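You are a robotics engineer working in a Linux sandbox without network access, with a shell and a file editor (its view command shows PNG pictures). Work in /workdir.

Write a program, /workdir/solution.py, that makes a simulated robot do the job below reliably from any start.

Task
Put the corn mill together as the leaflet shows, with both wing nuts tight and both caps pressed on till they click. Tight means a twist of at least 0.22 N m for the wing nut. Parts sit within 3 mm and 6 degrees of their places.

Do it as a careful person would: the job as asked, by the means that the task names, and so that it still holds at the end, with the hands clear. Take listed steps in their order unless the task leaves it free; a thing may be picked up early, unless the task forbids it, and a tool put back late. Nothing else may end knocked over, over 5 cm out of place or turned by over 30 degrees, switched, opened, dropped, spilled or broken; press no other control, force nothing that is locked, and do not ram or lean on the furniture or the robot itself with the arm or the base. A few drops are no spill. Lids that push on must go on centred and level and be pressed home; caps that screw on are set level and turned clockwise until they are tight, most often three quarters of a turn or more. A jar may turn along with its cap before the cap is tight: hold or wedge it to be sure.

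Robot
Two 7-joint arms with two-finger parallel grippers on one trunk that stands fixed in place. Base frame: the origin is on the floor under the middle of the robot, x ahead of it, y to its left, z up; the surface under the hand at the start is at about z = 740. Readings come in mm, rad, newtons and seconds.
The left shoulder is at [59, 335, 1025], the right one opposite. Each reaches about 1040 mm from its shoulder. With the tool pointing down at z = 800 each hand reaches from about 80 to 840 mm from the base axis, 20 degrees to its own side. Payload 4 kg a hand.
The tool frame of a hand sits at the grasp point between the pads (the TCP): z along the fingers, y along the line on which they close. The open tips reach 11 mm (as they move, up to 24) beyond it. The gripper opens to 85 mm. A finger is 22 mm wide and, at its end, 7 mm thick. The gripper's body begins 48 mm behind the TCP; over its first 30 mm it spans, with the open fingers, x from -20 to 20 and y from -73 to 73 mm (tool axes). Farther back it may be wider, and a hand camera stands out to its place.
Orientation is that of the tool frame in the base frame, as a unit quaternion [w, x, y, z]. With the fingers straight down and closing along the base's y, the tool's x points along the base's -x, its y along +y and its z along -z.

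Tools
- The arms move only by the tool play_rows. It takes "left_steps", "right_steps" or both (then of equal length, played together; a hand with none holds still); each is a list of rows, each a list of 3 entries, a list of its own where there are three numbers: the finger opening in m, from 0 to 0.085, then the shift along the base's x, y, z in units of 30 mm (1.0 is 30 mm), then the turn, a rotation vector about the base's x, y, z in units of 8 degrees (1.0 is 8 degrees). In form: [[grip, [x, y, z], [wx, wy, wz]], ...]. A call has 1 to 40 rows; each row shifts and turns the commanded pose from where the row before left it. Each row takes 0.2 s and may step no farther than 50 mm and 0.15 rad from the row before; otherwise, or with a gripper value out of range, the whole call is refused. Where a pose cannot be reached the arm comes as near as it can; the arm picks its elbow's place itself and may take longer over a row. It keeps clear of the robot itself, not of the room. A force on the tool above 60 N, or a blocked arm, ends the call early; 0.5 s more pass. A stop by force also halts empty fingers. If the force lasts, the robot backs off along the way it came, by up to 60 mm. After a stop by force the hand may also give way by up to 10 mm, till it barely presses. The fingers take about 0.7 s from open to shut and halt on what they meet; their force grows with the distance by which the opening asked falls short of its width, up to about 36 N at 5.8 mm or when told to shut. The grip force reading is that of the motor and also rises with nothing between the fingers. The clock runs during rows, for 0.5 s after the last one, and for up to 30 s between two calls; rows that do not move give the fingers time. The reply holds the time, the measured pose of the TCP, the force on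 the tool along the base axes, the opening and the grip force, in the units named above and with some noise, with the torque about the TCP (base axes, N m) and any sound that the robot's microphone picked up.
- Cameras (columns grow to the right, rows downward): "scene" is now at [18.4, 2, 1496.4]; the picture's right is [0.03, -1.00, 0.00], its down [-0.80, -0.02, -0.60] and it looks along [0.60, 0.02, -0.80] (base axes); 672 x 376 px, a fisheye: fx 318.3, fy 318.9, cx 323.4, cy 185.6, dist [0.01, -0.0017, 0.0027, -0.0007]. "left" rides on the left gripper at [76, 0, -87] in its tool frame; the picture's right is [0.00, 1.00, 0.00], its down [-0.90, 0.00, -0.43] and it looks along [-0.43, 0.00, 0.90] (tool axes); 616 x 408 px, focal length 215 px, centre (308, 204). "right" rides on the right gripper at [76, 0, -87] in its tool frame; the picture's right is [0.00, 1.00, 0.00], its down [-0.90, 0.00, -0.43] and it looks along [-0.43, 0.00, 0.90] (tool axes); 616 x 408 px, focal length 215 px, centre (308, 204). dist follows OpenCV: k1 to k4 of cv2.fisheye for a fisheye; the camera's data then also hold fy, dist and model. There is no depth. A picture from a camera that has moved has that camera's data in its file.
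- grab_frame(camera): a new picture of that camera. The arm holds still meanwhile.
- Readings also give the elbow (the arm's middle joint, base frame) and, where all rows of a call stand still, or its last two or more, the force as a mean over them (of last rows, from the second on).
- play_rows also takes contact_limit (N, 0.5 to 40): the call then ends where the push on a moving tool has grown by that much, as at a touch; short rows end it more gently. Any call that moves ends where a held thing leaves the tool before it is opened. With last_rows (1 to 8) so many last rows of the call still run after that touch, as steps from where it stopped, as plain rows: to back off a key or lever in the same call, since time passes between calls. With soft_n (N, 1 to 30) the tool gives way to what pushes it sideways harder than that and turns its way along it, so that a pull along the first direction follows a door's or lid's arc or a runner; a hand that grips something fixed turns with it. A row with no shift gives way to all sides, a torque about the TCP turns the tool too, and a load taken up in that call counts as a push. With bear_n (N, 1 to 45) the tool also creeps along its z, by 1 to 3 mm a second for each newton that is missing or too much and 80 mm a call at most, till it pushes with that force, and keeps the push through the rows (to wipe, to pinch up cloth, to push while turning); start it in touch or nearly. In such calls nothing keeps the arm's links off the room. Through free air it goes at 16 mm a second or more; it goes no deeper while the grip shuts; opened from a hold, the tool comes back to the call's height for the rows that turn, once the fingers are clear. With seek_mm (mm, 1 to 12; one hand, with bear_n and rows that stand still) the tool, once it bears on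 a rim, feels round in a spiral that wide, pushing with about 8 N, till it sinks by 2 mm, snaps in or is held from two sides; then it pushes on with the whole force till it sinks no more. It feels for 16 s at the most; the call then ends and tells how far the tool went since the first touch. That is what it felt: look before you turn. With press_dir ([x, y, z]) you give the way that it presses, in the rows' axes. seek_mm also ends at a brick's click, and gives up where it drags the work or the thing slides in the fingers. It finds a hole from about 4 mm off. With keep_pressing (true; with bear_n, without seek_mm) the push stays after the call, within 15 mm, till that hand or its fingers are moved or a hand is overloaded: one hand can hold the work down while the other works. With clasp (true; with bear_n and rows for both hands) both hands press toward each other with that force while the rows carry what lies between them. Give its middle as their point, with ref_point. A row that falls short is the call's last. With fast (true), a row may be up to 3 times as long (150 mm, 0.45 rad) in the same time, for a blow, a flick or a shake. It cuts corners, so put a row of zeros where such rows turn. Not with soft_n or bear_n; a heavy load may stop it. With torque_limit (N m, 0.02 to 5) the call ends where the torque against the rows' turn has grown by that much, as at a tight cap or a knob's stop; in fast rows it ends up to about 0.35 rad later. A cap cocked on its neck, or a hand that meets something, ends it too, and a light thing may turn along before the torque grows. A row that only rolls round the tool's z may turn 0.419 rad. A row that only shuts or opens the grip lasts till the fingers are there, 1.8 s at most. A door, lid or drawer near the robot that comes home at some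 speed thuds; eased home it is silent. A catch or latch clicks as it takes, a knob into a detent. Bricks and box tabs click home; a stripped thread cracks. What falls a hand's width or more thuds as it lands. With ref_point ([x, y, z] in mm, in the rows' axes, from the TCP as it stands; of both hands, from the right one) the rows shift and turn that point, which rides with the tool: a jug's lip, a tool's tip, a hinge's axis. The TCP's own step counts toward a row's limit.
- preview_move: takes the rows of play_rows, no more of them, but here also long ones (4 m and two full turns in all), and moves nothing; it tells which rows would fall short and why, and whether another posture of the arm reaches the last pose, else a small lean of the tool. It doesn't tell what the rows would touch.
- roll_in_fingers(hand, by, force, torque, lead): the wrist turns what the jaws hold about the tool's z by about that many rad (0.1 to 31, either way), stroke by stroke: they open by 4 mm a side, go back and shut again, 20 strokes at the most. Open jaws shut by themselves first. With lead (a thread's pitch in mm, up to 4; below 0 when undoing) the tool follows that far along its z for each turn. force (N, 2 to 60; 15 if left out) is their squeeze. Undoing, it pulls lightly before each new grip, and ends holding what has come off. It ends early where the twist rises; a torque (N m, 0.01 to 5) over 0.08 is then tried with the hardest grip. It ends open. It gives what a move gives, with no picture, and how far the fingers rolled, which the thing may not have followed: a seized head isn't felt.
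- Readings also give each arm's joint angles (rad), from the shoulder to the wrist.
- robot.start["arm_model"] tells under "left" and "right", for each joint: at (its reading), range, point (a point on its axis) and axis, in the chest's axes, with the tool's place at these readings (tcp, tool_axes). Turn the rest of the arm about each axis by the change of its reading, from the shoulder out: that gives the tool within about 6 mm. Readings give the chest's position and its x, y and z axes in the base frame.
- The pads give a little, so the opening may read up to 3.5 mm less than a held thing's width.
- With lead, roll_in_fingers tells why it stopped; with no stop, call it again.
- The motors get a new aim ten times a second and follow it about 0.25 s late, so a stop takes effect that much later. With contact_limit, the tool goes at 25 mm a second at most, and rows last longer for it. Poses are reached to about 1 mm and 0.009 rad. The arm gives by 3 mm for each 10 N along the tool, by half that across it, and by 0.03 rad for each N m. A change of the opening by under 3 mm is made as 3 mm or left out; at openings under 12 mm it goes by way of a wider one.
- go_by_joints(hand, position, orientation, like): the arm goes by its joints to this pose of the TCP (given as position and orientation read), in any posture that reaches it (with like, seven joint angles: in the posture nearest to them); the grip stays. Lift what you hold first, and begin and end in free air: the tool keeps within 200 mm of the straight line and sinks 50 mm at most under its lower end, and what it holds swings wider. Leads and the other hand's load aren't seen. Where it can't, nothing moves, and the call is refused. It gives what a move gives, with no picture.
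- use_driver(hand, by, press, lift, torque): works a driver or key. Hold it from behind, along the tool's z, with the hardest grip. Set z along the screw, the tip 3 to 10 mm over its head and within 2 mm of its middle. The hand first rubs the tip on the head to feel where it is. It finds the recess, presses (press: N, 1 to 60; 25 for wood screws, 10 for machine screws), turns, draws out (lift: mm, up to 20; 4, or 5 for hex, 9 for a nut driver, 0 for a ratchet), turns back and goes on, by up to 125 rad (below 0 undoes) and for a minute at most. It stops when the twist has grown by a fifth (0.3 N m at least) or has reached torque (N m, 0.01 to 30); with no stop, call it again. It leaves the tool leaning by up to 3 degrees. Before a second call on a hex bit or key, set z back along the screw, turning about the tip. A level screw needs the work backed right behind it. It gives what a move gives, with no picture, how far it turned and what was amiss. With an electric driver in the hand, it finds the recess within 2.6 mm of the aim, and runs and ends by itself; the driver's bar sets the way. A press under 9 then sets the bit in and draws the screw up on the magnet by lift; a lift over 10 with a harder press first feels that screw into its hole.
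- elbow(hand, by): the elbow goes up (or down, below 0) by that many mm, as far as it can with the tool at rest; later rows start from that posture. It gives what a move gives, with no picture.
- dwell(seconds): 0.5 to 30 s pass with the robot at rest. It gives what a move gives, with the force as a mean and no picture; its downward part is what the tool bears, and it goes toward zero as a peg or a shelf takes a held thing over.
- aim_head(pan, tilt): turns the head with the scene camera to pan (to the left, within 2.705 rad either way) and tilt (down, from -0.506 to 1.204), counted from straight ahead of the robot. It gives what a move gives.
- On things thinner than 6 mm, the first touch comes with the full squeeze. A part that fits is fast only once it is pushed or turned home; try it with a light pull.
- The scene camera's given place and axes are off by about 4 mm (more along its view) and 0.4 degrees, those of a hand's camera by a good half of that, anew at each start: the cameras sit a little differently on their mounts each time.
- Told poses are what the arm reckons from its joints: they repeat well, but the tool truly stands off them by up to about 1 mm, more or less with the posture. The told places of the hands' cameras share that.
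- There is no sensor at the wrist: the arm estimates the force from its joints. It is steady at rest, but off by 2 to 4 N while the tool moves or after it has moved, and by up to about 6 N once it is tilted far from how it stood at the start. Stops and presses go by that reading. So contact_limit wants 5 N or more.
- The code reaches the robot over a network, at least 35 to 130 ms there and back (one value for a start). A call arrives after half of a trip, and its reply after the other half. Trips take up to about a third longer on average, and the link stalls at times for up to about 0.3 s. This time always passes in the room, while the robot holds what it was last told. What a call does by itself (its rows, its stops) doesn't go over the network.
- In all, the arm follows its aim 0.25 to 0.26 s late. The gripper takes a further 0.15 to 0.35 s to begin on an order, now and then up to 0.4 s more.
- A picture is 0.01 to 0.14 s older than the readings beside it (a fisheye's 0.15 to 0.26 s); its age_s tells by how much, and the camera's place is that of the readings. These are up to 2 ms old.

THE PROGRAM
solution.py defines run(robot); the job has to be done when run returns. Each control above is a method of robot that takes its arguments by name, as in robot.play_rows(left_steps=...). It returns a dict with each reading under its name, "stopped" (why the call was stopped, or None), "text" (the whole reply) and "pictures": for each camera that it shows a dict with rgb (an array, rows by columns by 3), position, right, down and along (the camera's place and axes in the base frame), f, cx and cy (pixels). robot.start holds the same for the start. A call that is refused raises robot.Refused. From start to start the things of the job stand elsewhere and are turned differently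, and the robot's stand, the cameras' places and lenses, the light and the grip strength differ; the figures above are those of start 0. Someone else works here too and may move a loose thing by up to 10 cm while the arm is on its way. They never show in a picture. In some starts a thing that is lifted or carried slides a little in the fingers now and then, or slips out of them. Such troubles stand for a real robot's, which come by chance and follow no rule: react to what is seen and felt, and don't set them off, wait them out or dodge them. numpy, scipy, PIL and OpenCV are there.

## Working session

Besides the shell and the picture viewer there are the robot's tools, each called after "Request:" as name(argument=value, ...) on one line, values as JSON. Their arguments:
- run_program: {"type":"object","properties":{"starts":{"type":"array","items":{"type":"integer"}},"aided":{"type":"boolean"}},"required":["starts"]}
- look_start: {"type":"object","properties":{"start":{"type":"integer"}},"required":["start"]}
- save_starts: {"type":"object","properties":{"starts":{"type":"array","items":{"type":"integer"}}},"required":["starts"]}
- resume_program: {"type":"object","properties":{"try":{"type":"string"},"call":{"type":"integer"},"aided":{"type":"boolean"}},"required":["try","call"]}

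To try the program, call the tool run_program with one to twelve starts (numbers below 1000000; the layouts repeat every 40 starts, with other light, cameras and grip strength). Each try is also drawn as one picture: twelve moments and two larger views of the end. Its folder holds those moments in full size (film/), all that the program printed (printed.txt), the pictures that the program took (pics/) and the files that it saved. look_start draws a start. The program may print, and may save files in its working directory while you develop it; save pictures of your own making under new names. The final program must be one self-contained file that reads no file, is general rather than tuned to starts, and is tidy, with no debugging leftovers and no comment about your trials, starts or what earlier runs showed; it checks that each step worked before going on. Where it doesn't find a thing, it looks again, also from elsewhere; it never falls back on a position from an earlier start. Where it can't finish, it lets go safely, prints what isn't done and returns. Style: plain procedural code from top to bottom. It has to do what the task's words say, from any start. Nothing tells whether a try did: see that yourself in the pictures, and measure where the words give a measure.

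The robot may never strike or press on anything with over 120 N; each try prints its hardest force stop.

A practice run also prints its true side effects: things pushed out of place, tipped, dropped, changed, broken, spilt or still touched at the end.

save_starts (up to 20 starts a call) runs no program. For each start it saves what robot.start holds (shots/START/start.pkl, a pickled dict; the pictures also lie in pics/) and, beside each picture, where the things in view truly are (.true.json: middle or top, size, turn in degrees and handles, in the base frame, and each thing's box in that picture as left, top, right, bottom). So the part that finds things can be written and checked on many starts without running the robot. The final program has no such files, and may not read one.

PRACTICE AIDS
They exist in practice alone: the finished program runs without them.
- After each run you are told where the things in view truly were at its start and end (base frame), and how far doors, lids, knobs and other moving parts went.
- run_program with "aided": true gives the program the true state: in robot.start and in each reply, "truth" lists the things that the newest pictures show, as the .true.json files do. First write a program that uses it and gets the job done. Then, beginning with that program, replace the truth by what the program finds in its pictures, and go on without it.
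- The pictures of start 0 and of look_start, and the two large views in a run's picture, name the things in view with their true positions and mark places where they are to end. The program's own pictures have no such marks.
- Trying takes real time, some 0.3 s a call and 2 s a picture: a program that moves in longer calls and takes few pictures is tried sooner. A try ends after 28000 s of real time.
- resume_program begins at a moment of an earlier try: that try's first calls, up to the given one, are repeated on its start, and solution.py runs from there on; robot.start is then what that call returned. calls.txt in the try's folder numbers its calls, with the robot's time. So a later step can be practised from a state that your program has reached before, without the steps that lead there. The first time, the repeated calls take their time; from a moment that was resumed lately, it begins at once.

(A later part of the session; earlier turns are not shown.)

```bash
cd /workdir/dev; cat src/40_arm.py src/50_survey.py src/60_pick.py
```

```text
# ---------------------------------------------------------------- moving the arms

class Trouble(Exception):
    """A step did not work."""


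SIDES = {'left': 1, 'right': -1}
FINGERS_DOWN = np.diag([-1.0, 1.0, -1.0, 1.0])
CAMERA_AT = np.array([76.0, 0.0, -87.0])
CAMERA_LEAN = 25.5


def tool_pose(point, yaw, lean=0.0):
    """Fingers down, closing on a level line; a lean above 0 lowers the camera's side."""
    return pose(*point, yaw, -lean) @ FINGERS_DOWN


def lean_of(tool):
    return np.degrees(np.arctan2(-tool[2, 0], -tool[2, 2]))


def tool_now(job, hand):
    tool = pose(*job['reply'][hand + '_position'])
    tool[:3, :3] = Rotation.from_quat(np.roll(job['reply'][hand + '_orientation'], -1)).as_matrix()
    return tool


def gap_now(job, hand):
    return job['reply'][hand + '_finger_gap']


def read_arm(start, hand):
    model = start['arm_model'][hand]
    points = np.array(model['point'])
    return {'shoulder': points[1] @ np.array(start['chest axes']) + start['chest position'],
            'upper': length(points[3] - points[1]), 'fore': length(points[5] - points[3]),
            'hand': length(model['tcp'] - points[5]), 'side': SIDES[hand],
            'roll sign': -np.sign(np.array(model['tool_axes'])[2] @ model['axis'][6])}


def to_wrist(arm, tool):
    return tool[:3, 3] - arm['hand'] * tool[:3, 2] - arm['shoulder']


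def posture(arm, tool):
    """The arm's spare reach, and its wrist's twist, bend and roll with the elbow up."""
    wrist = to_wrist(arm, tool)
    spare = arm['upper'] + arm['fore'] - length(wrist)
    along = (arm['upper'] ** 2 - arm['fore'] ** 2 + wrist @ wrist) / (2 * length(wrist))
    left = unit(np.array([-wrist[1], wrist[0], 0]))
    outward = unit(np.cross(unit(wrist), left) + 0.25 * arm['side'] * left)
    elbow = along * unit(wrist) + np.sqrt(max(arm['upper'] ** 2 - along ** 2, 0)) * outward
    forearm = unit(wrist - elbow)
    hinge = unit(np.cross(forearm, tool[:3, 2]))
    twist = np.arccos(np.clip(hinge @ np.cross(outward, unit(wrist)), -1, 1))
    bend = np.arccos(forearm @ tool[:3, 2])
    roll = np.arctan2(-hinge @ tool[:3, 0], hinge @ tool[:3, 1])
    return spare, np.degrees(twist), np.degrees(bend), wrap(np.degrees(roll) - 180)


def strain(arm, tool):
    """0 for an easy pose, more toward the arm's limits, inf beyond them."""
    if not 270 < length(to_wrist(arm, tool)) < arm['upper'] + arm['fore'] - 10:
        return np.inf
    spare, twist, bend, roll = posture(arm, tool)
    if twist > 85 or not 22 < bend < 112 or abs(roll) > 168:
        return np.inf
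    nearness = [(50 - spare) / 25, (spare - 420) / 40, (40 - bend) / 15, (abs(roll) - 150) / 20]
    return float((np.maximum(nearness, 0) ** 2).sum())


def within_reach(arm, tool):
    """The pose, drawn level toward the shoulder if the arm is too short for it."""
    wrist = to_wrist(arm, tool)
    limit = np.sqrt(max((arm['upper'] + arm['fore'] - 8) ** 2 - wrist[2] ** 2, 1))
    return shifted(tool, -unit(wrist * [1, 1, 0]) * max(0, length(wrist[:2]) - limit))


def obstacles(job, *but):
    clouds = [apply(thing['pose'], HULLS[thing['kind']]) for thing in job['things']
              if thing['pose'] is not None and not any(thing is other for other in but)]
    return np.vstack([np.zeros((0, 3)), *clouds])


def clearance(cloud, tool, gap, load=None):
    """The room between the hand, with the part that it holds, and a cloud of points."""
    local = apply(inverse(tool), cloud)
    near = (abs(local[:, 0] - 25) < 110) & (abs(local[:, 1]) < 110) & (local[:, 2] < 60)
    room = hand_distance(local[near], gap).min(initial=35)
    if load:
        local = apply(inverse(load['held']), local)
        local = local[(length(local[:, :2]) < RADII[load['kind']] + 35) & (local[:, 2] > -35)]
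        for solid in SOLIDS[load['kind']]:
            room = shape_distance(solid, local).min(initial=room)
    return room


def rows_along(path, gap):
    """Rows that take the tool through the poses of path."""
    rows = []
    for a, b in zip(path, path[1:]):
        shift, turn = b[:3, 3] - a[:3, 3], turn_between(a, b)
        count = int(max(length(shift) / 48, length(turn) / 8.4)) + 1
        rows += [[gap / 1000, (shift / count / 30).tolist(), (turn / count / 8).tolist()]] * count
    return rows


def still_rows(gap, count):
    return [[gap / 1000, [0, 0, 0], [0, 0, 0]]] * count


def between(a, b, share):
    return shifted(turned(a, turn_between(a, b) * share, a[:3, 3]), (b - a)[:3, 3] * share)


def play(job, hand, rows, **options):
    """Plays rows of any number; tells why they stopped, or None.

    The arm comes to rest a little off its aim, differently each time, so moves
    begin from the aim, which the readings correct only in part.
    """
    for first in range(0, len(rows), 40):
        job['reply'] = job['robot'].play_rows(**{hand + '_steps': rows[first:first + 40]}, **options)
        trace(job, hand, options)  # DBG
        if job['reply']['stopped']:
            break
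    aim, tool = job['aims'][hand], tool_now(job, hand)
    for _, shift, turn in rows:
        aim = shifted(turned(aim, 8 * np.array(turn), aim[:3, 3]), 30 * np.array(shift))
    off = length((tool - aim)[:3, 3]) > 2.5 or length(turn_between(aim, tool)) > 1
    job['aims'][hand] = between(aim, tool, 1 if off or 'bear_n' in options or job['reply']['stopped'] else 0.3)
    job['grip'][hand] = rows[-1][0] * 1000
    return job['reply']['stopped']


def move(job, hand, goal, pace=20.0, **options):
    """A straight move of pace mm a row."""
    start = job['aims'][hand]
    shares = np.linspace(0, 1, int(length((goal - start)[:3, 3]) / pace) + 2)
    path = [between(start, goal, share) for share in shares]
    return play(job, hand, rows_along(path, job['grip'][hand]), **options)


def rise(job, hand, by, pace=12.0):
    move(job, hand, within_reach(job['arms'][hand], shifted(job['aims'][hand], by * UP)), pace)


def set_grip(job, hand, gap):
    play(job, hand, still_rows(gap, 1))


def arch(arm, start, goal, turn, height):
    """Poses that lead up from start, over at the height, turning, and down to goal."""
    a, b = start[:3, 3], goal[:3, 3]
    corners = np.array([[*a, 0], [*a[:2], height, 0], [*b[:2], height, 1], [*b, 1]])
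    lean = lean_of(goal) - lean_of(start)
    path = [start]
    for first, last in zip(corners, corners[1:]):
        angle = np.hypot(turn, lean) * (last[3] - first[3])
        count = int(np.ceil(max(length(last[:3] - first[:3]) / 34, angle / 6.3) - 0.02))
        for share in np.linspace(0, 1, count + 1)[1:]:
            *point, done = first + (last - first) * (share - 0.05 * np.sin(2 * np.pi * share))
            tool = tool_pose(point, yaw_of(start) + turn * done, lean_of(start) + lean * done)
            path.append(within_reach(arm, tool))
    return path + [goal]


def travel(job, hand, goal, gap=None):
    """Takes the hand to goal over everything that is in the way; tells if it arrived."""
    arm, load = job['arms'][hand], job['loads'][hand]
    gap = job['grip'][hand] if gap is None else gap
    cloud = obstacles(job, load)
    for _ in range(2):
        start = job['aims'][hand]
        roll = arm['roll sign'] * np.degrees(job['reply'][hand + '_joint angles'][6])
        bearings = [np.degrees(np.arctan2(*to_wrist(arm, tool)[1::-1])) for tool in (start, goal)]
        rough = posture(arm, goal)[3] - roll + bearings[1] - bearings[0]
        turn = rough + wrap(yaw_of(goal) - yaw_of(start) - rough)
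        wanted = min(22, *(clearance(cloud, tool, gap, load) - 1 for tool in (start, goal)))
        for extra in range(0, 330, 15):
            path = arch(arm, start, goal, turn, max(start[2, 3], goal[2, 3]) + extra)
            tools = path + [shifted(a, (b - a)[:3, 3] / 2) for a, b in zip(path, path[1:])]
            if all(clearance(cloud, tool, gap, load) >= wanted for tool in tools):
                break
        stopped = play(job, hand, rows_along(path, gap))
        tool = tool_now(job, hand)
        if length((tool - goal)[:3, 3]) < 4 and length(turn_between(tool, goal)) < 2:
            return True
        print('   travel short', hand, (tool - goal)[:3, 3].round(1), turn_between(tool, goal).round(1), job['reply'][hand + '_joint angles'], np.round(posture(arm, goal)))  # DBG
        if stopped:
            break
    return False


def park(job, hand):
    """Takes a hand high up over its end of the mat."""
    shoulder, side = job['arms'][hand]['shoulder'], SIDES[hand]
    y = job['base']['pose'][1, 3] + 430 * side
    x = shoulder[0] + np.sqrt(max(400 ** 2 - (y - shoulder[1]) ** 2, 200 ** 2))
    travel(job, hand, tool_pose((x, y, 1100), 130 * side))


def use_hand(job, hand):
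    if job['at work'] != hand:
        park(job, 'left' if hand == 'right' else 'right')
    job['at work'] = hand


def photograph(job, hand):
    picture = job['robot'].grab_frame(camera=hand)['pictures'][hand]
    view = make_view(picture, tool_now(job, hand), gap_now(job, hand), job['mounts'][hand])
    keep(job, hand, picture, view)  # DBG
    return view


def eye_pose(target, distance, yaw, lean, slant):
    """The tool's pose that sets its camera at a distance from target, slant off the vertical."""
    tool = tool_pose((0, 0, 0), yaw, lean)
    eye = target + distance * pose(yaw=yaw, pitch=-slant)[:3, 2]
    return shifted(tool, eye - apply(tool, CAMERA_AT))


def new_job(robot):
    job = {'robot': robot, 'reply': robot.start, 'things': [], 'base': None, 'at work': None,
           'arms': {hand: read_arm(robot.start, hand) for hand in SIDES},
           'grip': dict.fromkeys(SIDES, 85.0), 'loads': dict.fromkeys(SIDES),
           'mounts': {hand: np.eye(4) for hand in SIDES}}
    job['aims'] = {hand: tool_now(job, hand) for hand in SIDES}
    return job


# ---------------------------------------------------------------- looking round

def known_things(job, *but):
    return [(thing['kind'], thing['pose']) for thing in job['things']
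            if thing['pose'] is not None and not any(thing is other for other in but)]


def things_of(job, kind):
    return [thing for thing in job['things'] if thing['kind'] == kind]


def look_at(job, hand, target, distance, yaws, slants=(10, 20, 30)):
    """A list with a view of target from the first easy pose, empty if there is none."""
    tools = [eye_pose(target, distance, SIDES[hand] * yaw, lean, slant)
             for yaw in yaws for slant in slants for lean in (0, -15, 15, -30, 30)
             if -30 < slant - lean - CAMERA_LEAN < 1]
    cloud = obstacles(job)
    tools = [tool for tool in tools if tool[2, 3] > MAT + 0.62 * distance and clearance(cloud, tool, 85) > 25]
    costs = [strain(job['arms'][hand], tool) + 0.05 * i for i, tool in enumerate(tools)]
    if min(costs, default=np.inf) == np.inf:
        return []
    use_hand(job, hand)
    travel(job, hand, tools[np.argmin(costs)], 85.0)
    return [photograph(job, hand)]


def find_base(job):
    robot = job['robot']
    views = [make_view(robot.start['pictures']['scene'])]
    views += [make_view(robot.start['pictures'][hand], tool_now(job, hand)) for hand in SIDES]
    for pan in (0.2, -0.3, 0.6, None):
        for frame in find_parts(views, 'base', 1, (250, -450, 950, 550), []):
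            return frame @ pose(yaw=180 * (yaw_of(frame) > 0))
        if pan is not None:
            robot.aim_head(pan=pan, tilt=0.95)
            views.append(make_view(robot.grab_frame(camera='scene')['pictures']['scene']))
    raise Trouble('the base of the mill is not in sight')


def calibrate(job, hand, views, things):
    """Corrects a camera's mount, and its views, by things that they show from several sides."""
    mount, frames = fit_mount(views, [(thing['kind'], thing['pose']) for thing in things])
    job['mounts'][hand] = job['mounts'][hand] @ mount
    for view in views:
        view['camera'] = view['camera'] @ mount
    for thing, frame in zip(things, frames):
        thing['pose'] = frame
    note('mount', hand, job['mounts'][hand][:3, 3], turn_between(np.eye(4), job['mounts'][hand]), frames[0])  # DBG


def around(place, span):
    return (*(place[:2] - span), *(place[:2] + span))


def mat_region(job):
    x, y = job['base']['pose'][:2, 3]
    return x - 380, y - 560, x + 220, y + 580


def find_missing(job, views, kind, region):
    missing = [thing for thing in things_of(job, kind) if thing['pose'] is None]
    if missing and views:
        for thing, frame in zip(missing, find_parts(views, kind, len(missing), region, known_things(job))):
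            thing['pose'] = frame
            note('found', kind, frame)  # DBG


def survey(job):
    """Finds the base, calibrates the hand cameras on it and finds the loose parts."""
    job['things'] = [{'kind': kind, 'pose': None, 'fitted': kind == 'base'}
                     for kind, look in LOOKS.items() for _ in range(look.count)]
    job['base'] = job['things'][0]
    job['base']['pose'] = find_base(job)
    middle = job['base']['pose'][:3, 3]
    views = []
    for hand in ('right', 'left'):
        seen = []
        for x, y in ((-150, 400), (40, 400), (40, 220), (-150, 220)):
            seen += look_at(job, hand, middle + [x, y * SIDES[hand], 0], 330, range(180, 0, -30))
        for yaw in (270, 180, 90, 0):
            seen += look_at(job, hand, middle - [20, 0, 0], 330, yaw + np.array([0, 20, -20, 40]), (15, 5, 25, -5))
        calibrate(job, hand, seen, [job['base']])
        views += seen
    for kind in LOOKS:
        for tube in things_of(job, 'tube') if kind == 'spindle' else []:
            if tube['pose'] is not None:
                find_missing(job, views, kind, around(tube['pose'][:3, 3], 145))
        find_missing(job, views, kind, mat_region(job))
    for washer, bridge in itertools.product(things_of(job, 'washer'), things_of(job, 'bridge')):
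        if washer['pose'] is not None and bridge['pose'] is not None:
            washer['pose'] = pose(*washer['pose'][:3, 3], yaw_of(bridge['pose']) + 90)


# ---------------------------------------------------------------- picking a part

# width: between the pads; low: of the finger tips over the part's foot; rim: how far from
# the axis a wall is gripped; turn: between the ways of gripping it (0 if any will do);
# swing: how far it may have to be turned either way till its square fits.
Hold = collections.namedtuple('Hold', 'width low rim turn swing', defaults=(0, 0, 0))
HOLDS = {
    'pan': Hold(3.2, 12, rim=74.5),
    'bed stone': Hold(26, 25.5, swing=50),
    'bush': Hold(22, 13),
    'spindle': Hold(6.9, 113.5, turn=90),
    'runner stone': Hold(55, 25.5, swing=14),
    'worm': Hold(22, 8),
    'hopper': Hold(4.5, 45, rim=50.5),
    'tube': Hold(18, 96),
    'bridge': Hold(32, 0, turn=180),
    'washer': Hold(16, -2, turn=180),
    'wing nut': Hold(16.8, 2, turn=180),
    'crank': Hold(22, 4, turn=180, swing=14),
    'black cap': Hold(20.8, 3),
    'grip': Hold(24, 20),
    'blue cap': Hold(16, 3),
}
LEANS = (0, 10, -10, 20, -20, 30, -30, 38, -38)


def open_gap(kind):
    return HOLDS[kind].width + 20


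def grasp_pose(kind, frame, yaw, lean, side):
    """The tool's pose for gripping a part; side picks one of the two walls of a bowl."""
    hold = HOLDS[kind]
    pad = 6 * np.cos(np.radians(lean)) + 11 * abs(np.sin(np.radians(lean)))
    tool = tool_pose(apply(frame, (hold.low + pad) * UP), yaw, lean)
    return tool @ pose(0, side * hold.rim, 6 - tip_reach(hold.width))


def leaflet_cloud(job):
    """Points on the slope behind the mat where the leaflet may lean."""
    along, high = np.mgrid[-400:400:20, 0:280:20].reshape(2, -1)
    return apply(job['base']['pose'], np.c_[along, 125 + 0.55 * high, high])


def pose_cost(job, hand, tool, lift, gaps, cloud):
    """How awkward it is to come straight down to a pose from lift above it; inf if impossible."""
    arm = job['arms'][hand]
    cost = max(strain(arm, tool), strain(arm, shifted(tool, lift * UP)))
    if cost == np.inf:
        return cost
    room = min(clearance(cloud, shifted(tool, up * UP), gap) for gap in gaps for up in (0, 25, 60))
    if room < 1.5:
        return np.inf
    return cost + 12 / room + max(0, 20 - clearance(leaflet_cloud(job), tool, max(gaps))) / 15


def seat_cost(job, hand, kind, tool, seat, lift, cloud):
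    """Like pose_cost, with room to turn the part to and fro on its seat."""
    hold = HOLDS[kind]
    tools = [turned(tool, turn * UP, seat[:3, 3]) for turn in {-hold.swing, 0, hold.swing}]
    return max(pose_cost(job, hand, tool, lift, [hold.width, hold.width + 12], cloud) for tool in tools)


def above(cloud, frame, height):
    """The points of a cloud near frame and higher than that over it."""
    return cloud[(cloud[:, 2] > frame[2, 3] + height) & (length(cloud[:, :2] - frame[:2, 3]) < 260)]


def plan_grasp(job, thing, seat, key, lift):
    """The easiest (hand, yaw, lean, side) to take a part and bring it down from lift over seat."""
    kind, frame, hold = thing['kind'], thing['pose'], HOLDS[thing['kind']]
    cloud = obstacles(job, thing)
    here, there = above(cloud, frame, hold.low - 1), above(cloud, seat, max(hold.low, 1))
    yaws = np.arange(0, 360, hold.turn or 15) + (yaw_of(frame) if hold.turn else 0)
    best = (np.inf, None)
    for lean, hand, side in itertools.product(LEANS, SIDES, (1, -1) if hold.rim else (0,)):
        extra = (lean / 22) ** 2 + 0.4 * (hand != job['at work'])
        placing = {}
        for yaw in yaws if extra < best[0] else []:
            grasp = grasp_pose(kind, frame, yaw, lean, side)
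            picking = extra + pose_cost(job, hand, grasp, 60, [open_gap(kind)], here)
            for spin in np.arange(0, 360, key or 15) if picking < best[0] else []:
                final = round(spin + (yaw + yaw_of(seat) - yaw_of(frame) if key else 0), 1) % 360
                if final not in placing:
                    tool = grasp_pose(kind, seat, final, lean, side)
                    placing[final] = seat_cost(job, hand, kind, tool, seat, lift, there)
                cost = picking + placing[final] + abs(wrap(final - yaw)) / 900
                if cost < best[0]:
                    best = (cost, (hand, yaw, lean, side))
    note('   plan', kind, best)  # DBG
    return best[1]


def seek_again(job, thing):
    """Looks for a part that is not where it was: round that place, then all over the mat."""
    last, thing['pose'] = thing['pose'], None
    middle = job['base']['pose'][:3, 3]
    places = [middle + [x, y, 0] for y in (-380, -190, 0, 190, 380) for x in (-170, 40)]
    if last is not None:
        places = [np.r_[last[:2, 3], MAT]] + sorted(places, key=lambda place: length(place - last[:3, 3]))
    for place in places:
        hand = 'left' if place[1] > middle[1] else 'right'
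        views = []
        for yaws in ((180, 150, 210), (90, 60, 30)):
            views += look_at(job, hand, place, 290, yaws)
        find_missing(job, views, thing['kind'], around(place, 175))
        if thing['pose'] is not None:
            return
    raise Trouble(f"the {thing['kind']} is not to be found")


def sight(job, thing, views):
    """Measures a loose part anew, with two views its height too; tells if it is still there."""
    kind, known = thing['kind'], known_things(job, thing)
    levels = np.array([MAT, TABLE]) + LOOKS[kind].raised
    lifts = levels - thing['pose'][2, 3] if len(views) > 1 else [0]
    turns = (-4, 0, 4) if LOOKS[kind].period else (0,)
    score, frame = best_fit(fit_near(views, kind, shifted(thing['pose'], lift * UP), turns, known) for lift in lifts)
    if len(views) > 1:
        free = refine(views, kind, frame, standing_slack(kind, 5), known)
        note('      free', (free - frame)[:3, 3])  # DBG
        if abs((free - frame)[2, 3]) > 2.5:
            score, frame = best_fit([(score, frame), (likeness(views, kind, free, known), free)])
    note('   sight', kind, [view['n'] for view in views], round(score, 2), frame, (frame - thing['pose'])[:3, 3])  # DBG
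    if score > FAIR:
        thing['pose'] = frame
    return score > FAIR


def side_look(job, hand, tool, gap):
    """A free pose higher up and to one side of the given one."""
    arm, cloud = job['arms'][hand], obstacles(job)
    tools = [within_reach(arm, shifted(tool, up * UP + side * tool[:3, 1]))
             for up in (60, 100, 140, 180) for side in (75, -75)]
    costs = [strain(arm, trial) + trial[2, 3] / 30 + max(0, 25 - clearance(cloud, trial, gap)) for trial in tools]
    return tools[np.argmin(costs)]


def is_holding(job, hand, kind):
    return HOLDS[kind].width - 2.5 < gap_now(job, hand) < HOLDS[kind].width + 3


def pick(job, thing, seat, key, lift):
    """Takes a part and tells with which hand, or None if it has to be tried again."""
    kind, hold = thing['kind'], HOLDS[thing['kind']]
    plan = plan_grasp(job, thing, seat, key, lift)
    if plan is None:
        raise Trouble(f'no hand can bring the {kind} to its place')
    hand, yaw, lean, side = plan
    use_hand(job, hand)
    yaw -= yaw_of(thing['pose'])
    hover = HEIGHTS[kind] - hold.low + 12 if kind != 'crank' else 45
    views = []
    for _ in range(2):
        tool = shifted(grasp_pose(kind, thing['pose'], yaw + yaw_of(thing['pose']), lean, side), hover * UP)
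        travel(job, hand, tool if views else side_look(job, hand, tool, open_gap(kind)), open_gap(kind))
        views.append(photograph(job, hand))
        if not sight(job, thing, views):
            seek_again(job, thing)
            return None
    grasp = grasp_pose(kind, thing['pose'], yaw + yaw_of(thing['pose']), lean, side)
    move(job, hand, shifted(grasp, hover * UP))
    if move(job, hand, grasp, 4, contact_limit=9):
        rise(job, hand, 1.5)
    if tool_now(job, hand)[2, 3] < grasp[2, 3] + 4:
        set_grip(job, hand, 0.0)
    if not is_holding(job, hand, kind):
        note('   missed', kind, gap_now(job, hand), tool_now(job, hand)[:3, 3] - grasp[:3, 3])  # DBG
        set_grip(job, hand, open_gap(kind))
        rise(job, hand, hover)
        return None
    view = photograph(job, hand)
    frame = refine([view], kind, thing['pose'], np.array(standing_slack(kind)) / 3, known_things(job, thing))
    if kind == 'spindle':
        frame = frame @ pose(yaw=wrap(yaw_of(view['tool']) - yaw_of(frame), 90))
    thing['held'] = inverse(view['tool']) @ frame
    thing['first sight'] = held_pose(thing, view)
    note('   gripped', kind, view['n'], gap_now(job, hand), 'moved', (frame - thing['pose'])[:3, 3], 'held', thing['held'][:3, 3], thing['first sight'][:3, 3], round(match([view], kind, frame), 2))  # DBG
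    job['loads'][hand] = thing
    rise(job, hand, 40, 8)
    return hand


def held_pose(thing, view):
    """The part's pose in the tool frame, fitted as one that may slide between the pads."""
    slack = [1.5, 0.3, 1.5, 0.3, 3, 1 if LOOKS[thing['kind']].period else 0]
    tool = view['tool']
    frame = refine([view], thing['kind'], tool @ thing['held'], slack, axes=tool @ pose(z=15))
    return inverse(tool) @ frame


def let_go(job, hand, back):
    """Opens the fingers a little and draws the hand straight up by back."""
    thing, job['loads'][hand] = job['loads'][hand], None
    thing['pose'] = tool_now(job, hand) @ thing['held']
    set_grip(job, hand, HOLDS[thing['kind']].width + 12)
    rise(job, hand, back)
```

```bash
cd /workdir/dev; cat src/70_fit_on.py src/80_fasten.py src/90_job.py; cat core.py vw.py zc.py tune.py
```

```text
# ---------------------------------------------------------------- fitting a part

# on: the part that guides it; x: where along that part; mouth and seat: heights over the
# base's foot at which its foot meets the guide and ends; key: between turns that fit.
Step = collections.namedtuple('Step', 'kind on x mouth seat key')
STEPS = [
    Step('pan', 'base', 0, 24, 16, 0),
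    Step('bed stone', 'base', 0, 32, 24, 0),
    Step('bush', 'bed stone', 0, 62, 50, 0),
    Step('spindle', 'bush', 0, 70, 48, 90),
    Step('runner stone', 'spindle', 0, 192, 48, 90),
    Step('worm', 'spindle', 0, 192, 88, 0),
    Step('hopper', 'runner stone', 0, 86, 72, 0),
    Step('tube', 'base', -POST_X, 165, 16, 0),
    Step('tube', 'base', POST_X, 165, 16, 0),
    Step('bridge', 'base', 0, 165, 138, 180),
    Step('bush', 'spindle', 0, 192, 136, 0),
    Step('washer', 'base', -POST_X, 165, 148.5, 0),
    Step('washer', 'base', POST_X, 165, 148.5, 0),
    Step('wing nut', 'base', -POST_X, 165, 157.2, 0),
    Step('wing nut', 'base', POST_X, 165, 157.2, 0),
    Step('crank', 'spindle', 0, 192, 158, 360),
    Step('black cap', 'spindle', 0, 192, 180, 0),
    Step('grip', 'crank', PIN_X, 233, 178, 0),
    Step('blue cap', 'crank', PIN_X, 233, 224, 0),
]


def guide_of(job, step):
    return next(thing for thing in things_of(job, step.on) if thing['fitted'])


def seat_pose(job, step, height):
    """The upright pose on the guide's axis at a height over the base's foot."""
    guide, base = guide_of(job, step)['pose'], job['base']['pose']
    x, y, _ = apply(guide, [step.x, 0, base[2, 3] + height - guide[2, 3]])
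    turn = 0
    if step.on == 'spindle':
        turn = wrap(yaw_of(guide) - yaw_of(base), 90)
        if height <= step.seat and step.kind in ('runner stone', 'bush'):
            x, y = (base if step.kind == 'bush' else guide)[:2, 3]
    return pose(x, y, base[2, 3] + height, yaw_of(base) + turn)


def hover_height(job, step, thing):
    """The height over the base's foot at which the part is clear of all that is under it."""
    cloud = apply(inverse(seat_pose(job, step, 0)), obstacles(job, thing))
    outline = cv2.convexHull(np.float32(HULLS[step.kind][:, :2]))
    cloud = cloud[(cloud[:, 2] > step.mouth) & (length(cloud[:, :2]) < RADII[step.kind] + 6)]
    under = [z for x, y, z in cloud if cv2.pointPolygonTest(outline, (x, y), True) > -6]
    return max([step.mouth, *under]) + 20


def measure_mill(job, step, views, *but):
    """Follows the mill if it has moved, then measures the part that guides the next one."""
    base, guide = job['base'], guide_of(job, step)
    others = known_things(job, base, *but)
    frame = refine(views, 'base', base['pose'], [1, 1, 0, 0, 0, 0.3], others)
    change = frame @ inverse(base['pose'])
    note('   mill', views[-1]['n'], (frame - base['pose'])[:2, 3], round(yaw_of(change), 2), round(match(views, 'base', frame, others), 2))  # DBG
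    for thing in job['things']:
        if thing['fitted']:
            thing['pose'] = change @ thing['pose']
    if guide is not base:
        measure_fitted(job, guide, views)


def measure_fitted(job, thing, views):
    kind, others = thing['kind'], known_things(job, thing)
    slack = [0.1, 0.1, 0, 1, 1, 3] if kind == 'spindle' else [0.7, 0.7, 0, 0, 0, 2 * bool(LOOKS[kind].period)]
    frame = refine(views, kind, thing['pose'], slack, others, reaches=(3, 2, 2, 1.5, 1.5))
    note('   measured', kind, views[-1]['n'], apply(frame, HEIGHTS[kind] * UP) - apply(thing['pose'], HEIGHTS[kind] * UP), round(yaw_of(frame) - yaw_of(thing['pose']), 1), 'local top', apply(inverse(job['base']['pose']) @ frame, HEIGHTS[kind] * UP), round(likeness(views, kind, frame, others), 2))  # DBG
    thing['pose'] = frame


def follow_load(job, hand, view):
    """Checks that the part is still in the fingers, and how it sits there now."""
    thing = job['loads'][hand]
    if not is_holding(job, hand, thing['kind']):
        job['loads'][hand] = None
        raise Trouble(f"the {thing['kind']} slipped out of the fingers")
    now = held_pose(thing, view)
    slide = length(apply(now, HULLS[thing['kind']]) - apply(thing['first sight'], HULLS[thing['kind']])).max()
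    note('   load', view['n'], 'slide', round(slide, 2), (now - thing['first sight'])[:3, 3], turn_between(thing['first sight'], now), round(match([view], thing['kind'], view['tool'] @ now), 2))  # DBG
    if slide > 1.2:
        thing['held'] = now @ inverse(thing['first sight']) @ thing['held']
        thing['first sight'] = now
    thing['pose'] = view['tool'] @ thing['held']


def load_pose(job, hand):
    return tool_now(job, hand) @ job['loads'][hand]['held']


def load_height(job, hand):
    return load_pose(job, hand)[2, 3] - job['base']['pose'][2, 3]


def bring_over(job, hand, step):
    """Brings the part over its place; returns its turn against the seat's own."""
    thing = job['loads'][hand]
    hover = hover_height(job, step, thing)
    seat = seat_pose(job, step, step.seat)
    cloud = above(obstacles(job, thing), seat, max(HOLDS[step.kind].low, 1))
    costs = {}
    for spin in range(0, 360, step.key or 5):
        tool = seat @ pose(yaw=spin) @ inverse(thing['held'])
        costs[spin] = seat_cost(job, hand, step.kind, tool, seat, hover - step.seat, cloud)
        costs[spin] += abs(wrap(yaw_of(tool) - yaw_of(tool_now(job, hand)))) / 900
    spin = min(costs, key=costs.get)
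    if costs[spin] == np.inf:
        raise Trouble(f'the {step.kind} sits badly in the fingers')
    if not travel(job, hand, seat_pose(job, step, hover) @ pose(yaw=spin) @ inverse(thing['held'])):
        raise Trouble('the hand did not get over the mill')
    view = photograph(job, hand)
    follow_load(job, hand, view)
    measure_mill(job, step, [view])
    return spin


def bear(job, hand, force, rows=None, **options):
    """Presses straight down with the held part."""
    rows = rows or still_rows(job['grip'][hand], 3)
    return play(job, hand, rows, bear_n=force, press_dir=[0, 0, -1], **options)


def lower(job, hand, step, spin, height, pace):
    """Lowers the part along the guide to a height; tells if it met something on the way."""
    goal = seat_pose(job, step, height) @ pose(yaw=spin) @ inverse(job['loads'][hand]['held'])
    stopped = move(job, hand, goal, pace, contact_limit=9)
    note('   lower', height, '->', round(load_height(job, hand), 1), (tool_now(job, hand) - goal)[:2, 3], turn_between(goal, tool_now(job, hand)))  # DBG
    return stopped


def twist(job, hand, swing):
    """Turns the held part to and fro under a light push till its square drops in."""
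    height = load_height(job, hand)
    start = yaw_of(job['aims'][hand])
    for end in (swing, -swing, 0):
        aim, middle = job['aims'][hand], load_pose(job, hand)[:3, 3]
        turn = wrap(start + end - yaw_of(aim))
        path = [turned(aim, part * UP, middle) for part in np.linspace(0, turn, min(int(abs(turn) / 2) + 2, 41))]
        bear(job, hand, 8, rows_along(path, job['grip'][hand]), torque_limit=0.15)
        if load_height(job, hand) < height - 4:
            return


def slide_on(job, hand, step):
    """Threads the held part on its guide and takes it down to its seat."""
    spin = bring_over(job, hand, step)
    held = job['loads'][hand]['held']
    move(job, hand, seat_pose(job, step, load_height(job, hand) - 14) @ pose(yaw=spin) @ inverse(held))
    for _ in range(4):
        lower(job, hand, step, spin, step.seat - 3, 3)
        photograph(job, hand)  # DBG
        if load_height(job, hand) < step.seat + 2.5:
            return
        if HOLDS[step.kind].swing:
            twist(job, hand, HOLDS[step.kind].swing)
            if load_height(job, hand) < step.seat + 2.5:
                return
        bear(job, hand, 10, seek_mm=4)
        note('   sought', round(load_height(job, hand), 1), (load_pose(job, hand) - seat_pose(job, step, load_height(job, hand)))[:2, 3])  # DBG
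        if load_height(job, hand) < step.seat + 2.5:
            return
    raise Trouble(f'the {step.kind} does not go down')


# ---------------------------------------------------------------- nuts and caps

NUT_HOME = 149.6
FORK_GAP, WING_GAP = 19.5, 44.0
STROKE = 194.0


def easiest_slant(job, point):
    """The hand and the least outward lean, as a rotation vector, that can roll over point."""
    for lean, hand in itertools.product(range(0, 22, 2), sorted(SIDES, key=lambda hand: hand != job['at work'])):
        arm = job['arms'][hand]
        outward = unit((point - arm['shoulder']) * [1, 1, 0])
        slant = lean * np.cross(outward, UP)
        yaw = np.degrees(np.arctan2(outward[1], outward[0])) + 180
        if strain(arm, turned(tool_pose(point + 25 * UP, yaw), slant, point)) < 1.5:
            return hand, slant, yaw
    raise Trouble('no hand reaches over the mill')


def roll(job, hand, by, sink=0.0, **options):
    """Rolls the tool round its own axis, clockwise from above if by is over 0."""
    start = job['aims'][hand]
    shares = np.linspace(0, 1, int(abs(by) / 6.6) + 2)
    path = [shifted(start @ pose(yaw=by * share), -sink * share * UP) for share in shares]
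    return play(job, hand, rows_along(path, job['grip'][hand]), **options)


def twist_reading(job, hand):
    play(job, hand, still_rows(job['grip'][hand], 3))
    return job['reply'][hand + '_torque'][2]


def tighten(job, hand):
    """Tells the twist that the nut has borne: the torque in the grip less that out of it."""
    set_grip(job, hand, FORK_GAP + 10)
    free = twist_reading(job, hand)
    set_grip(job, hand, 0.0)
    for _ in range(8):
        loaded = twist_reading(job, hand)
        note('      twist', round(loaded - free, 2), gap_now(job, hand))  # DBG
        if loaded - free > 0.36:
            break
        roll(job, hand, 1.5)
    else:
        loaded = twist_reading(job, hand)
    set_grip(job, hand, FORK_GAP + 10)
    return loaded - twist_reading(job, hand)


def measure_nut(job, hand, nut):
    """Measures a nut's turn and height on its post; tells its height over the base's foot."""
    views, others = [photograph(job, hand)], known_things(job, nut)
    frame = search(views, 'wing nut', nut['pose'], 0, 1, range(-90, 90, 6), others)
    nut['pose'] = refine(views, 'wing nut', frame, [0, 0, 2, 0, 0, 5], others, reaches=(3, 2, 1.5, 1.5))
    note('   nut', views[0]['n'], nut['pose'], round(match(views, 'wing nut', nut['pose'], others), 2), np.degrees(job['reply'][hand + '_joint angles']).round())  # DBG
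    return nut['pose'][2, 3] - job['base']['pose'][2, 3]


def screw_down(job, nut):
    """Drives a nut by its wings, half a turn at a time, with the fingers as a loose fork."""
    hand, slant, middle = easiest_slant(job, apply(nut['pose'], 13 * UP))
    use_hand(job, hand)
    yaw = middle + wrap(yaw_of(nut['pose']) - middle, 180)
    fork = tool_pose(apply(nut['pose'], (27 + 0.35 * length(slant)) * UP), yaw)
    fork = turned(fork, slant, apply(nut['pose'], 13 * UP))
    travel(job, hand, shifted(fork, 22 * UP), WING_GAP)
    move(job, hand, fork, 4, contact_limit=9)
    left = yaw - middle + STROKE / 2
    for _ in range(30):
        set_grip(job, hand, FORK_GAP)
        before, height = job['aims'][hand], nut['pose'][2, 3]
        if roll(job, hand, left, torque_limit=0.38):
            twist = tighten(job, hand)
            note('   TWIST', twist)  # DBG
            if twist > 0.28:
                set_grip(job, hand, WING_GAP)
                home = measure_nut(job, hand, nut) < NUT_HOME + 2.5
                rise(job, hand, 35)
                if home:
                    return
                raise Trouble('a wing nut binds before it is down')
            left -= (-turn_between(before, job['aims'][hand])[2] + 20) % 360 - 20
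            if left > 3:
                continue
        else:
            left = 0
        set_grip(job, hand, WING_GAP)
        roll(job, hand, -STROKE)
        left += STROKE
        measure_nut(job, hand, nut)
        move(job, hand, shifted(job['aims'][hand], (nut['pose'][2, 3] - height) * UP))
    rise(job, hand, 35)
    raise Trouble('a wing nut does not get tight')


def press_cap(job, hand, step):
    for force in (15, 25, 35, 45):
        bear(job, hand, force, still_rows(0, 8))
        note('   pressed', force, load_height(job, hand))  # DBG
        photograph(job, hand)  # DBG
        if 'click' in job['reply']['text']:
            return


# ---------------------------------------------------------------- the job

def fit_part(job, step):
    checkpoint(job, step)  # DBG
    loose = [thing for thing in things_of(job, step.kind) if not thing['fitted']]
    thing, hand = loose[0], None
    for _ in range(4):
        if thing['pose'] is None:
            seek_again(job, thing)
        lift = hover_height(job, step, thing) - step.seat
        hand = pick(job, thing, seat_pose(job, step, step.seat), step.key, lift)
        if hand:
            break
    else:
        raise Trouble(f'the {step.kind} could not be picked up')
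    checkpoint(job, step)  # DBG
    if 'cap' in step.kind:
        spin = bring_over(job, hand, step)
        move(job, hand, seat_pose(job, step, step.mouth + 5) @ pose(yaw=spin) @ inverse(thing['held']))
        lower(job, hand, step, spin, step.seat - 6, 2)
        photograph(job, hand)  # DBG
        press_cap(job, hand, step)
    else:
        slide_on(job, hand, step)
    let_go(job, hand, 25)
    thing['fitted'] = True
    measure_fitted(job, thing, [photograph(job, hand)])
    if step.kind == 'wing nut':
        screw_down(job, thing)
    else:
        rise(job, hand, max(lift - 25, 10), 25)
import glob,os,sys,pickle,time
for f in sorted(glob.glob('/workdir/dev/src/*.py')): exec(compile(open(f).read(),f,'exec'))
np.set_printoptions(precision=2,suppress=True,linewidth=160)
NAMES={'corn mill base':'base','masa pan':'pan','furrowed bed stone':'bed stone','bronze bush':'bush','steel spindle':'spindle','runner stone':'runner stone','feed worm':'worm','corn hopper':'hopper','spacer tube':'tube','bridge bar':'bridge','washer':'washer','crank arm':'crank','wooden crank grip':'grip','wing nut':'wing nut'}
def true_things(ts):
    out={}
    for t in ts:
        k=NAMES.get(t['name'],t['name']);f=pose(*t['centre'][:2],t['foot_top_z'][0],t['yaw'])
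        if k=='crank': f=f@pose(-(HULLS[k][:,0].max()+HULLS[k][:,0].min())/2)
        out.setdefault((k,tuple(t['centre'])),(k,f))
    return list(out.values())
def ld(f): return pickle.load(open(f,'rb'))
def crop(view,kind,frame,others=(),size=260,draw=True,label=None,pad=1.25,g=.6):
    px=project(view,apply(frame,HULLS[kind]));c=(px.max(0)+px.min(0))/2;w=min(600,max((px.max(0)-px.min(0)).max()*pad,40));s=size/w
    M=np.array([[-s,0,size/2+s*c[0]],[0,-s,size/2+s*c[1]]])
    im=cv2.warpAffine(view['rgb'],M,(size,size),flags=cv2.INTER_CUBIC);im=(np.clip(im/max(60,np.percentile(im,99.5)),0,1)**g*255).astype(np.uint8)[:,:,::-1].copy()
    if draw:
        for u in edge_pixels(view,visible_edges(view,kind,frame,others),frame)[0]@M[:,:2].T+M[:,2]: cv2.circle(im,tuple((u*8).round().astype(int)),7,(255,255,0),-1,cv2.LINE_AA,3)
    cv2.putText(im,label or kind,(3,12),0,.42,(0,255,255),1);return im
def sheet(ims,cols=6,out='/tmp/m.png'):
    ims=list(ims)
    while len(ims)%cols: ims.append(ims[0]*0)
    cv2.imwrite(out,np.vstack([np.hstack(ims[i:i+cols]) for i in range(0,len(ims),cols)]))
def lv(d,n,mount=None):
    r=ld(f'{d}/v{n:03d}.pkl');p=dict(r['picture'],rgb=cv2.imdecode(r['picture']['rgb'],1))
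    v=make_view(p,r['tool'],r['gap'],r['mount'] if mount is None else mount);v.update(n=n,hand=r['hand'],truth=r['truth'],things=r['things'],call=r['call']);return v
def rundir(s): return sorted(glob.glob(f'/workdir/runs/*_start{s}'))[-1]
import json
def start_truth(s): return true_things(sum([json.load(open(f))['things'] for f in glob.glob(f'/workdir/shots/{s}/pics/*.true.json')],[]))
def start_views(s):
    d=ld(f'/workdir/shots/{s}/start.pkl');return [make_view(d['pictures']['scene'])]+[make_view(d['pictures'][h],tool_now({'reply':d},h)) for h in SIDES]
L=[]
def note(*a): L.append(a)
# vw.py RUN n[:kind][:i] ...  (full picture with overlays, or a crop round a kind)
from core import *
d=sorted(glob.glob('/workdir/runs/*'+sys.argv[1]))[-1];ims=[]
for a in sys.argv[2:]:
    n,*k=a.split(':');v=lv(d,int(n))
    try: T=lv(d,int(n)+1)['things'] if a.endswith('+') else v['things']
    except Exception: T=v['things']
    T=[dict(t) for t in T if t['pose'] is not None]
    for t in T:
        if 'held' in t and not t['fitted'] and v['gap']<HOLDS[t['kind']].width+4: t['pose']=v['tool']@t['held']
    T=[(t['kind'],t['pose']) for t in T]
    if k and k[0]:
        t=min([t for t in T if t[0].startswith(k[0].rstrip('+'))],key=lambda t:length(t[1][:3,3]-v['tool'][:3,3]));o=[x for x in T if x is not t]
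        ims+=[crop(v,*t,o,size=204,draw=dr,pad=1.8,label=n) for dr in (0,1)]
    else:
        im=(np.clip(v['rgb']/np.percentile(v['rgb'],99.5),0,1)**.7*255).astype(np.uint8)[:,:,::-1].copy()
        for t in T if k else []:
            for u in edge_pixels(v,visible_edges(v,*t,[x for x in T if x is not t]),t[1])[0][::2]: cv2.circle(im,tuple((u*8).round().astype(int)),3,(255,255,0),-1,cv2.LINE_AA,3)
        cv2.putText(im,n,(3,14),0,.5,(0,255,255),1);ims.append(im[:340])
sheet(ims,min(len(ims),2 if ims[0].shape[1]>300 else 6))
# zc.py RUN n ...  : the region between the fingers
from core import *
d=sorted(glob.glob('/workdir/runs/*'+sys.argv[1]))[-1];ims=[];w=int(os.environ.get('W',60))
for n in sys.argv[2:]:
    im=lv(d,int(n))['rgb'][240-w:240+w,308-w:308+w];im=cv2.resize(im,(300,300),interpolation=cv2.INTER_CUBIC)[::-1,::-1]
    im=(np.clip(im/np.percentile(im,99.5),0,1)**.6*255).astype(np.uint8)[:,:,::-1].copy();cv2.putText(im,n,(3,14),0,.5,(0,255,255),1);ims.append(im)
sheet(ims,min(len(ims),4))
from core import *
def tune(kind,build,p,data,steps=(.6,.3),slack=None):
    """data: list of [views, frame, others]"""
    p=np.array(p,float)
    def sc(p):
        SHAPES[kind]=build(*np.round(p,2));SOLIDS[kind]=[s for s in SHAPES[kind] if 'hole' not in s];EDGES[kind]=level_edges(kind)
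        return np.mean([match(v,kind,f,o) for v,f,o in data])
    for st in steps:
        sc(p)
        for d in data: d[1]=refine(d[0],kind,d[1],slack or standing_slack(kind),d[2],reaches=(2,1.5,1.5))
        best=sc(p)
        for j in range(len(p)):
            for sg in (1,-1):
                while True:
                    q=p.copy();q[j]+=sg*st;s=sc(q)
                    if s<=best: break
                    best,p=s,q
        print(kind,round(best,3),p)
    return p
```

```bash
cd /workdir/dev; ls ../runs; ./lg 016_start1 | tail -90; ls ../runs/016_start1 | head -30
```

```text
003_start1
004_start1
005_start1
006_start1
007_start19
007_start4
007_start6
007_start8
008_start1
009_start1
010_start1
011_start1
012_start1
013_start1
014_start1
015_start1
016_start1
   nut 133 <492.5 -91.8 905.1 yaw 144.9 tilt 1.1> 0.41 [ -3. 41. -55. 87. 36. 69. 68.]
    #488 1077 r torq=0.38 [492.9 -92.7 931.3] yaw 112.1 F [ 0.5 -2.2 -2.9] Tz 0.16 gap 20 | 
   nut 134 <492.5 -91.8 904.4 yaw 145.2 tilt 1.1> 0.32 [ -2. 41. -54. 87. 35. 69. 69.]
    #494 1095 r torq=0.38 [493. -92.9 930.8] yaw 112.0 F [ 0.5 -2.8 -2. ] Tz 0.06 gap 20 | 
   nut 135 <492.5 -91.8 904.0 yaw 146.2 tilt 1.1> 0.36 [ -3. 41. -55. 87. 36. 69. 68.]
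    #500 1112 r torq=0.38 [492.5 -92.4 931. ] yaw 111.9 F [-0.3 -0.9 0.6] Tz -0.06 gap 19.2 | 
   nut 136 <492.5 -91.8 903.5 yaw 146.1 tilt 1.1> 0.31 [ -2. 41. -54. 87. 35. 68. 69.]
    #506 1130 r torq=0.38 [492.9 -92.7 929.7] yaw 112.3 F [ 0.7 -2.3 -1.8] Tz -0.04 gap 19.6 | 
   nut 137 <492.5 -91.8 902.9 yaw 145.5 tilt 1.1> 0.33 [ -2. 41. -54. 87. 35. 68. 68.]
    #512 1144 r torq=0.38 [492.9 -92.2 929.3] yaw -104.8 F [-0.6 0.1 -2.1] Tz 0.28 gap 18.8 | STOP9: the torque grew by the amount asked
      twist 0.39 17.2
   TWIST 0.36
   nut 138 <492.5 -91.8 902.1 yaw 97.9 tilt 1.1> 0.22 [ 4. 37. -41. 87. 26. 65. 24.]
== step 15 crank call 521 t 1154
   plan crank (2.394 (right 84.08 0 0))
   sight crank [139] 1.09 <450.1 -226.1 750.0 yaw -95.8> [0.4 0.37 0. ]
      free [-0.15 -0.03 0.58]
   sight crank [139, 140] 1.04 <449.9 -225.9 750.0 yaw -95.8> [-0.17 0.22 0. ]
   gripped crank 141 22 moved [-0.45 0.17 0. ] held [-0.08 0.2 27. ] [ 0.1 0.33 25.15] 0.46
== step 15h crank call 530 t 1172
   load 142 slide 1.68 [ 0.09 -0.12 1.12] [ 0.09 -0.27 -0.21] 0.56
   mill 142 [-1.43 2.35] -0.05 0.68
   measured spindle 142 [0. 0. 0.] 0 local top [ -0.55 0.38 191.8 ] 0
   lower 155 -> 158.7 [0.18 0.6 ] [ 0.02 -0.19 -0.14]
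   measured crank 144 [-0.36 -0.03 0. ] 0 local top [ -0.78 0.21 233.68] 0.85
== step 16 black cap call 539 t 1185
   plan black cap (2.151 (right 270 10 0))
   sight black cap [145] 1.12 <351.9 -153.4 750.0> [ 0.21 -0.54 0. ]
      free [ 0.11 -0.35 -1.13]
   sight black cap [145, 146] 0.88 <351.9 -153.2 750.0> [-0.04 0.24 0. ]
   gripped black cap 147 20.8 moved [0.14 0.2 0. ] held [ 1.88 -0.03 27.91] [ 1.99 -0.03 27.82] 0.27
== step 16h black cap call 548 t 1202
   load 148 slide 1.54 [-0.85 -0.12 0.97] [ 0.02 -1.96 0. ] 0.44
   mill 148 [0.36 0.59] 0.05 0.73
   measured spindle 148 [0.65 0.08 0. ] -0.1 local top [ -0.69 1.02 191.81] 0.15
    #552 1209 r cont=9 [504.1 7.8 961.5] yaw -79.8 F [-1.8 -1.2 1.1] Tz 0.1 gap 20.8 | STOP11: force
   lower 174 -> 182.8 [ 0.27 -0.5 ] [-0.15 -0.01 -0.06]
    #554 1212 r bear=15 [504. 7.7 960.9] yaw -79.9 F [-2.5 -3.6 14.9] Tz 0.09 gap 20.8 | 
   pressed 15 182.2
    #556 1214 r bear=25 [504.2 7.7 959.8] yaw -79.9 F [-1.4 -4.9 24.8] Tz 0.03 gap 20.8 | heard: snap
   pressed 25 181.1
    #558 1216 r bear=35 [504.6 8.7 953.8] yaw -79.9 F [-3.1 -4.8 33.9] Tz 0.05 gap 21.2 | 
   pressed 35 175.1
    #560 1219 r bear=45 [504.2 10.7 932. ] yaw -79.8 F [-3.3 -4.3 29.2] Tz 0.03 gap 21.6 | 
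   pressed 45 153.3
   measured black cap 154 [ 0.65 -0.03 0. ] 0 local top [ -3.01 1.89 171.28] 0.18
== step 17 grip call 565 t 1223
   plan grip (2.133 (right 195 10 0))
   sight grip [155] 1.04 <320.3 -336.0 750.0> [ 0.39 -0.42 0. ]
      free [-0.76 0.04 -1.87]
   sight grip [155, 156] 1.06 <320.4 -335.9 750.0> [0.04 0.15 0. ]
   gripped grip 157 23.2 moved [ 1.17 -0.66 0. ] held [ 5.89 0.57 45.77] [ 6.41 0.61 45.99] 0.48
== step 17h grip call 574 t 1238
   load 158 slide 4.17 [-3.79 -0.28 1.2 ] [ 0.14 -3.84 0. ] 0.64
   mill 158 [0.48 0.08] -0.08 0.65
   measured crank 158 [-0.65 0.2 0. ] 1.7 local top [ -0.91 -0.46 233.68] 0.71
    #578 1246 r cont=9 [ 502.2 -85.2 1018.9] yaw -170.9 F [-1.3 -2.1 3.5] Tz -0.04 gap 23.2 | STOP10: force
   lower 175 -> 222 [ 0.95 -2.15] [-0.09 -0.13 -0.12]
    #580 1252 r bear=10 seek=4 [501.5 -90.4 973.3] yaw -170.3 F [-0.5 -1.1 0.1] Tz -0.08 gap 23.2 | went: [-0.6, -5.0, -45.1] / STOP3: it sank and bears again, or is held from two sides
   sought 176.5 [-1.44 -5.04]
   measured grip 160 [0.09 1.58 0. ] 0 local top [ 94.53 4.53 219.96] 1.01
== step 18 blue cap call 584 t 1256
   plan blue cap (3.539 (right 345 0 0))
   sight blue cap [161] 1.08 <577.2 -343.4 740.0> [ 2.22 -0.32 0. ]
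      free [ 0.24 0.4 -0.73]
   sight blue cap [161, 162] 0.66 <575.0 -339.0 750.0> [-2.2 4.4 10. ]
   missed blue cap 0 [ 0.52 -0.59 -0.26]
   plan blue cap (3.468 (right 345 0 0))
   sight blue cap [163] 0.03 <571.0 -342.6 750.0> [-3.98 -3.57 0. ]
   plan blue cap (4.945 (right 90 0 0))
   sight blue cap [166] 0.96 <641.1 -331.7 740.0> [0.54 0.46 0. ]
      free [ 0.6 2.31 -3.98]
   sight blue cap [166, 167] 1.09 <641.6 -331.5 736.0> [ 0.57 0.14 -3.98]
   gripped blue cap 168 14.4 moved [0.7 0.87 0. ] held [-0.55 -0.31 28.28] [-0.7 -0.35 28.21] 0.36
== step 18h blue cap call 608 t 1303
   load 169 slide 1.02 [-0.88 -0. 0.13] [ 0.01 -2.71 -0. ] 0.31
   mill 169 [0.11 0.31] -0.08 0.62
   measured crank 169 [-0.28 0.07 0. ] 0 local top [ -0.95 -0.74 233.68] 0.23
    #612 1311 r cont=9 [ 498.5 -85.1 1003.2] yaw 99.2 F [-1.8 -2.2 0.2] Tz -0.04 gap 14.4 | heard: pop / STOP10: force
   lower 218 -> 224.9 [ 0.52 -0.83] [-0.31 -0.04 0.13]
    #614 1313 r bear=15 [ 499.4 -84.7 1002. ] yaw 99.1 F [-1.3 -1.9 14.7] Tz -0.04 gap 14.4 | 
   pressed 15 223.7
    #616 1316 r bear=25 [499.6 -79.7 992.2] yaw 99.3 F [ 0.7 2.1 24.4] Tz 0.01 gap 14.8 | 
   pressed 25 213.9
    #618 1318 r bear=35 [499.9 -80. 991.9] yaw 99.3 F [ 0.4 -0.4 34.3] Tz 0.04 gap 14.8 | 
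   pressed 35 213.6
    #620 1320 r bear=45 [500.4 -80.1 991.8] yaw 99.2 F [-0.4 -1.7 45.2] Tz 0.05 gap 14.8 | 
   pressed 45 213.5
    #622 1323 r  [500.8 -80. 993.3] yaw 99.3 F [ 0.3 -2. -2.3] Tz -0.01 gap 28.4 | heard: snap
   measured blue cap 175 [-0.25 0.17 0. ] 0 local top [ 84.42 5.39 229.52] -0.02
calls.txt
ck13.pkl
ck13h.pkl
ck14.pkl
ck14h.pkl
ck15.pkl
ck15h.pkl
ck16.pkl
ck16h.pkl
ck17.pkl
ck17h.pkl
ck18.pkl
ck18h.pkl
film
film.png
log.txt
pics
printed.txt
solution.py
v100.pkl
v101.pkl
v102.pkl
v103.pkl
v104.pkl
v105.pkl
v106.pkl
v107.pkl
v108.pkl
v109.pkl
v110.pkl
```

View /workdir/start0/pics/000_scene.png

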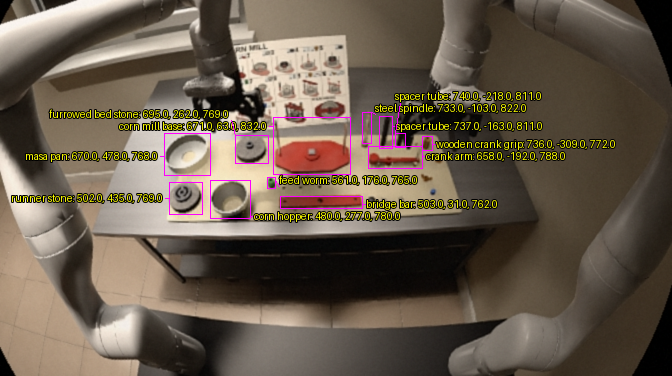

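```bash
cd /workdir/dev; export OMP_NUM_THREADS=1; W=50 python3 zc.py 016_start1 147 148 149 150 151 152 153 154 160 162 167 168 169 170 171 172 174 175
```

```text
(no output)
```

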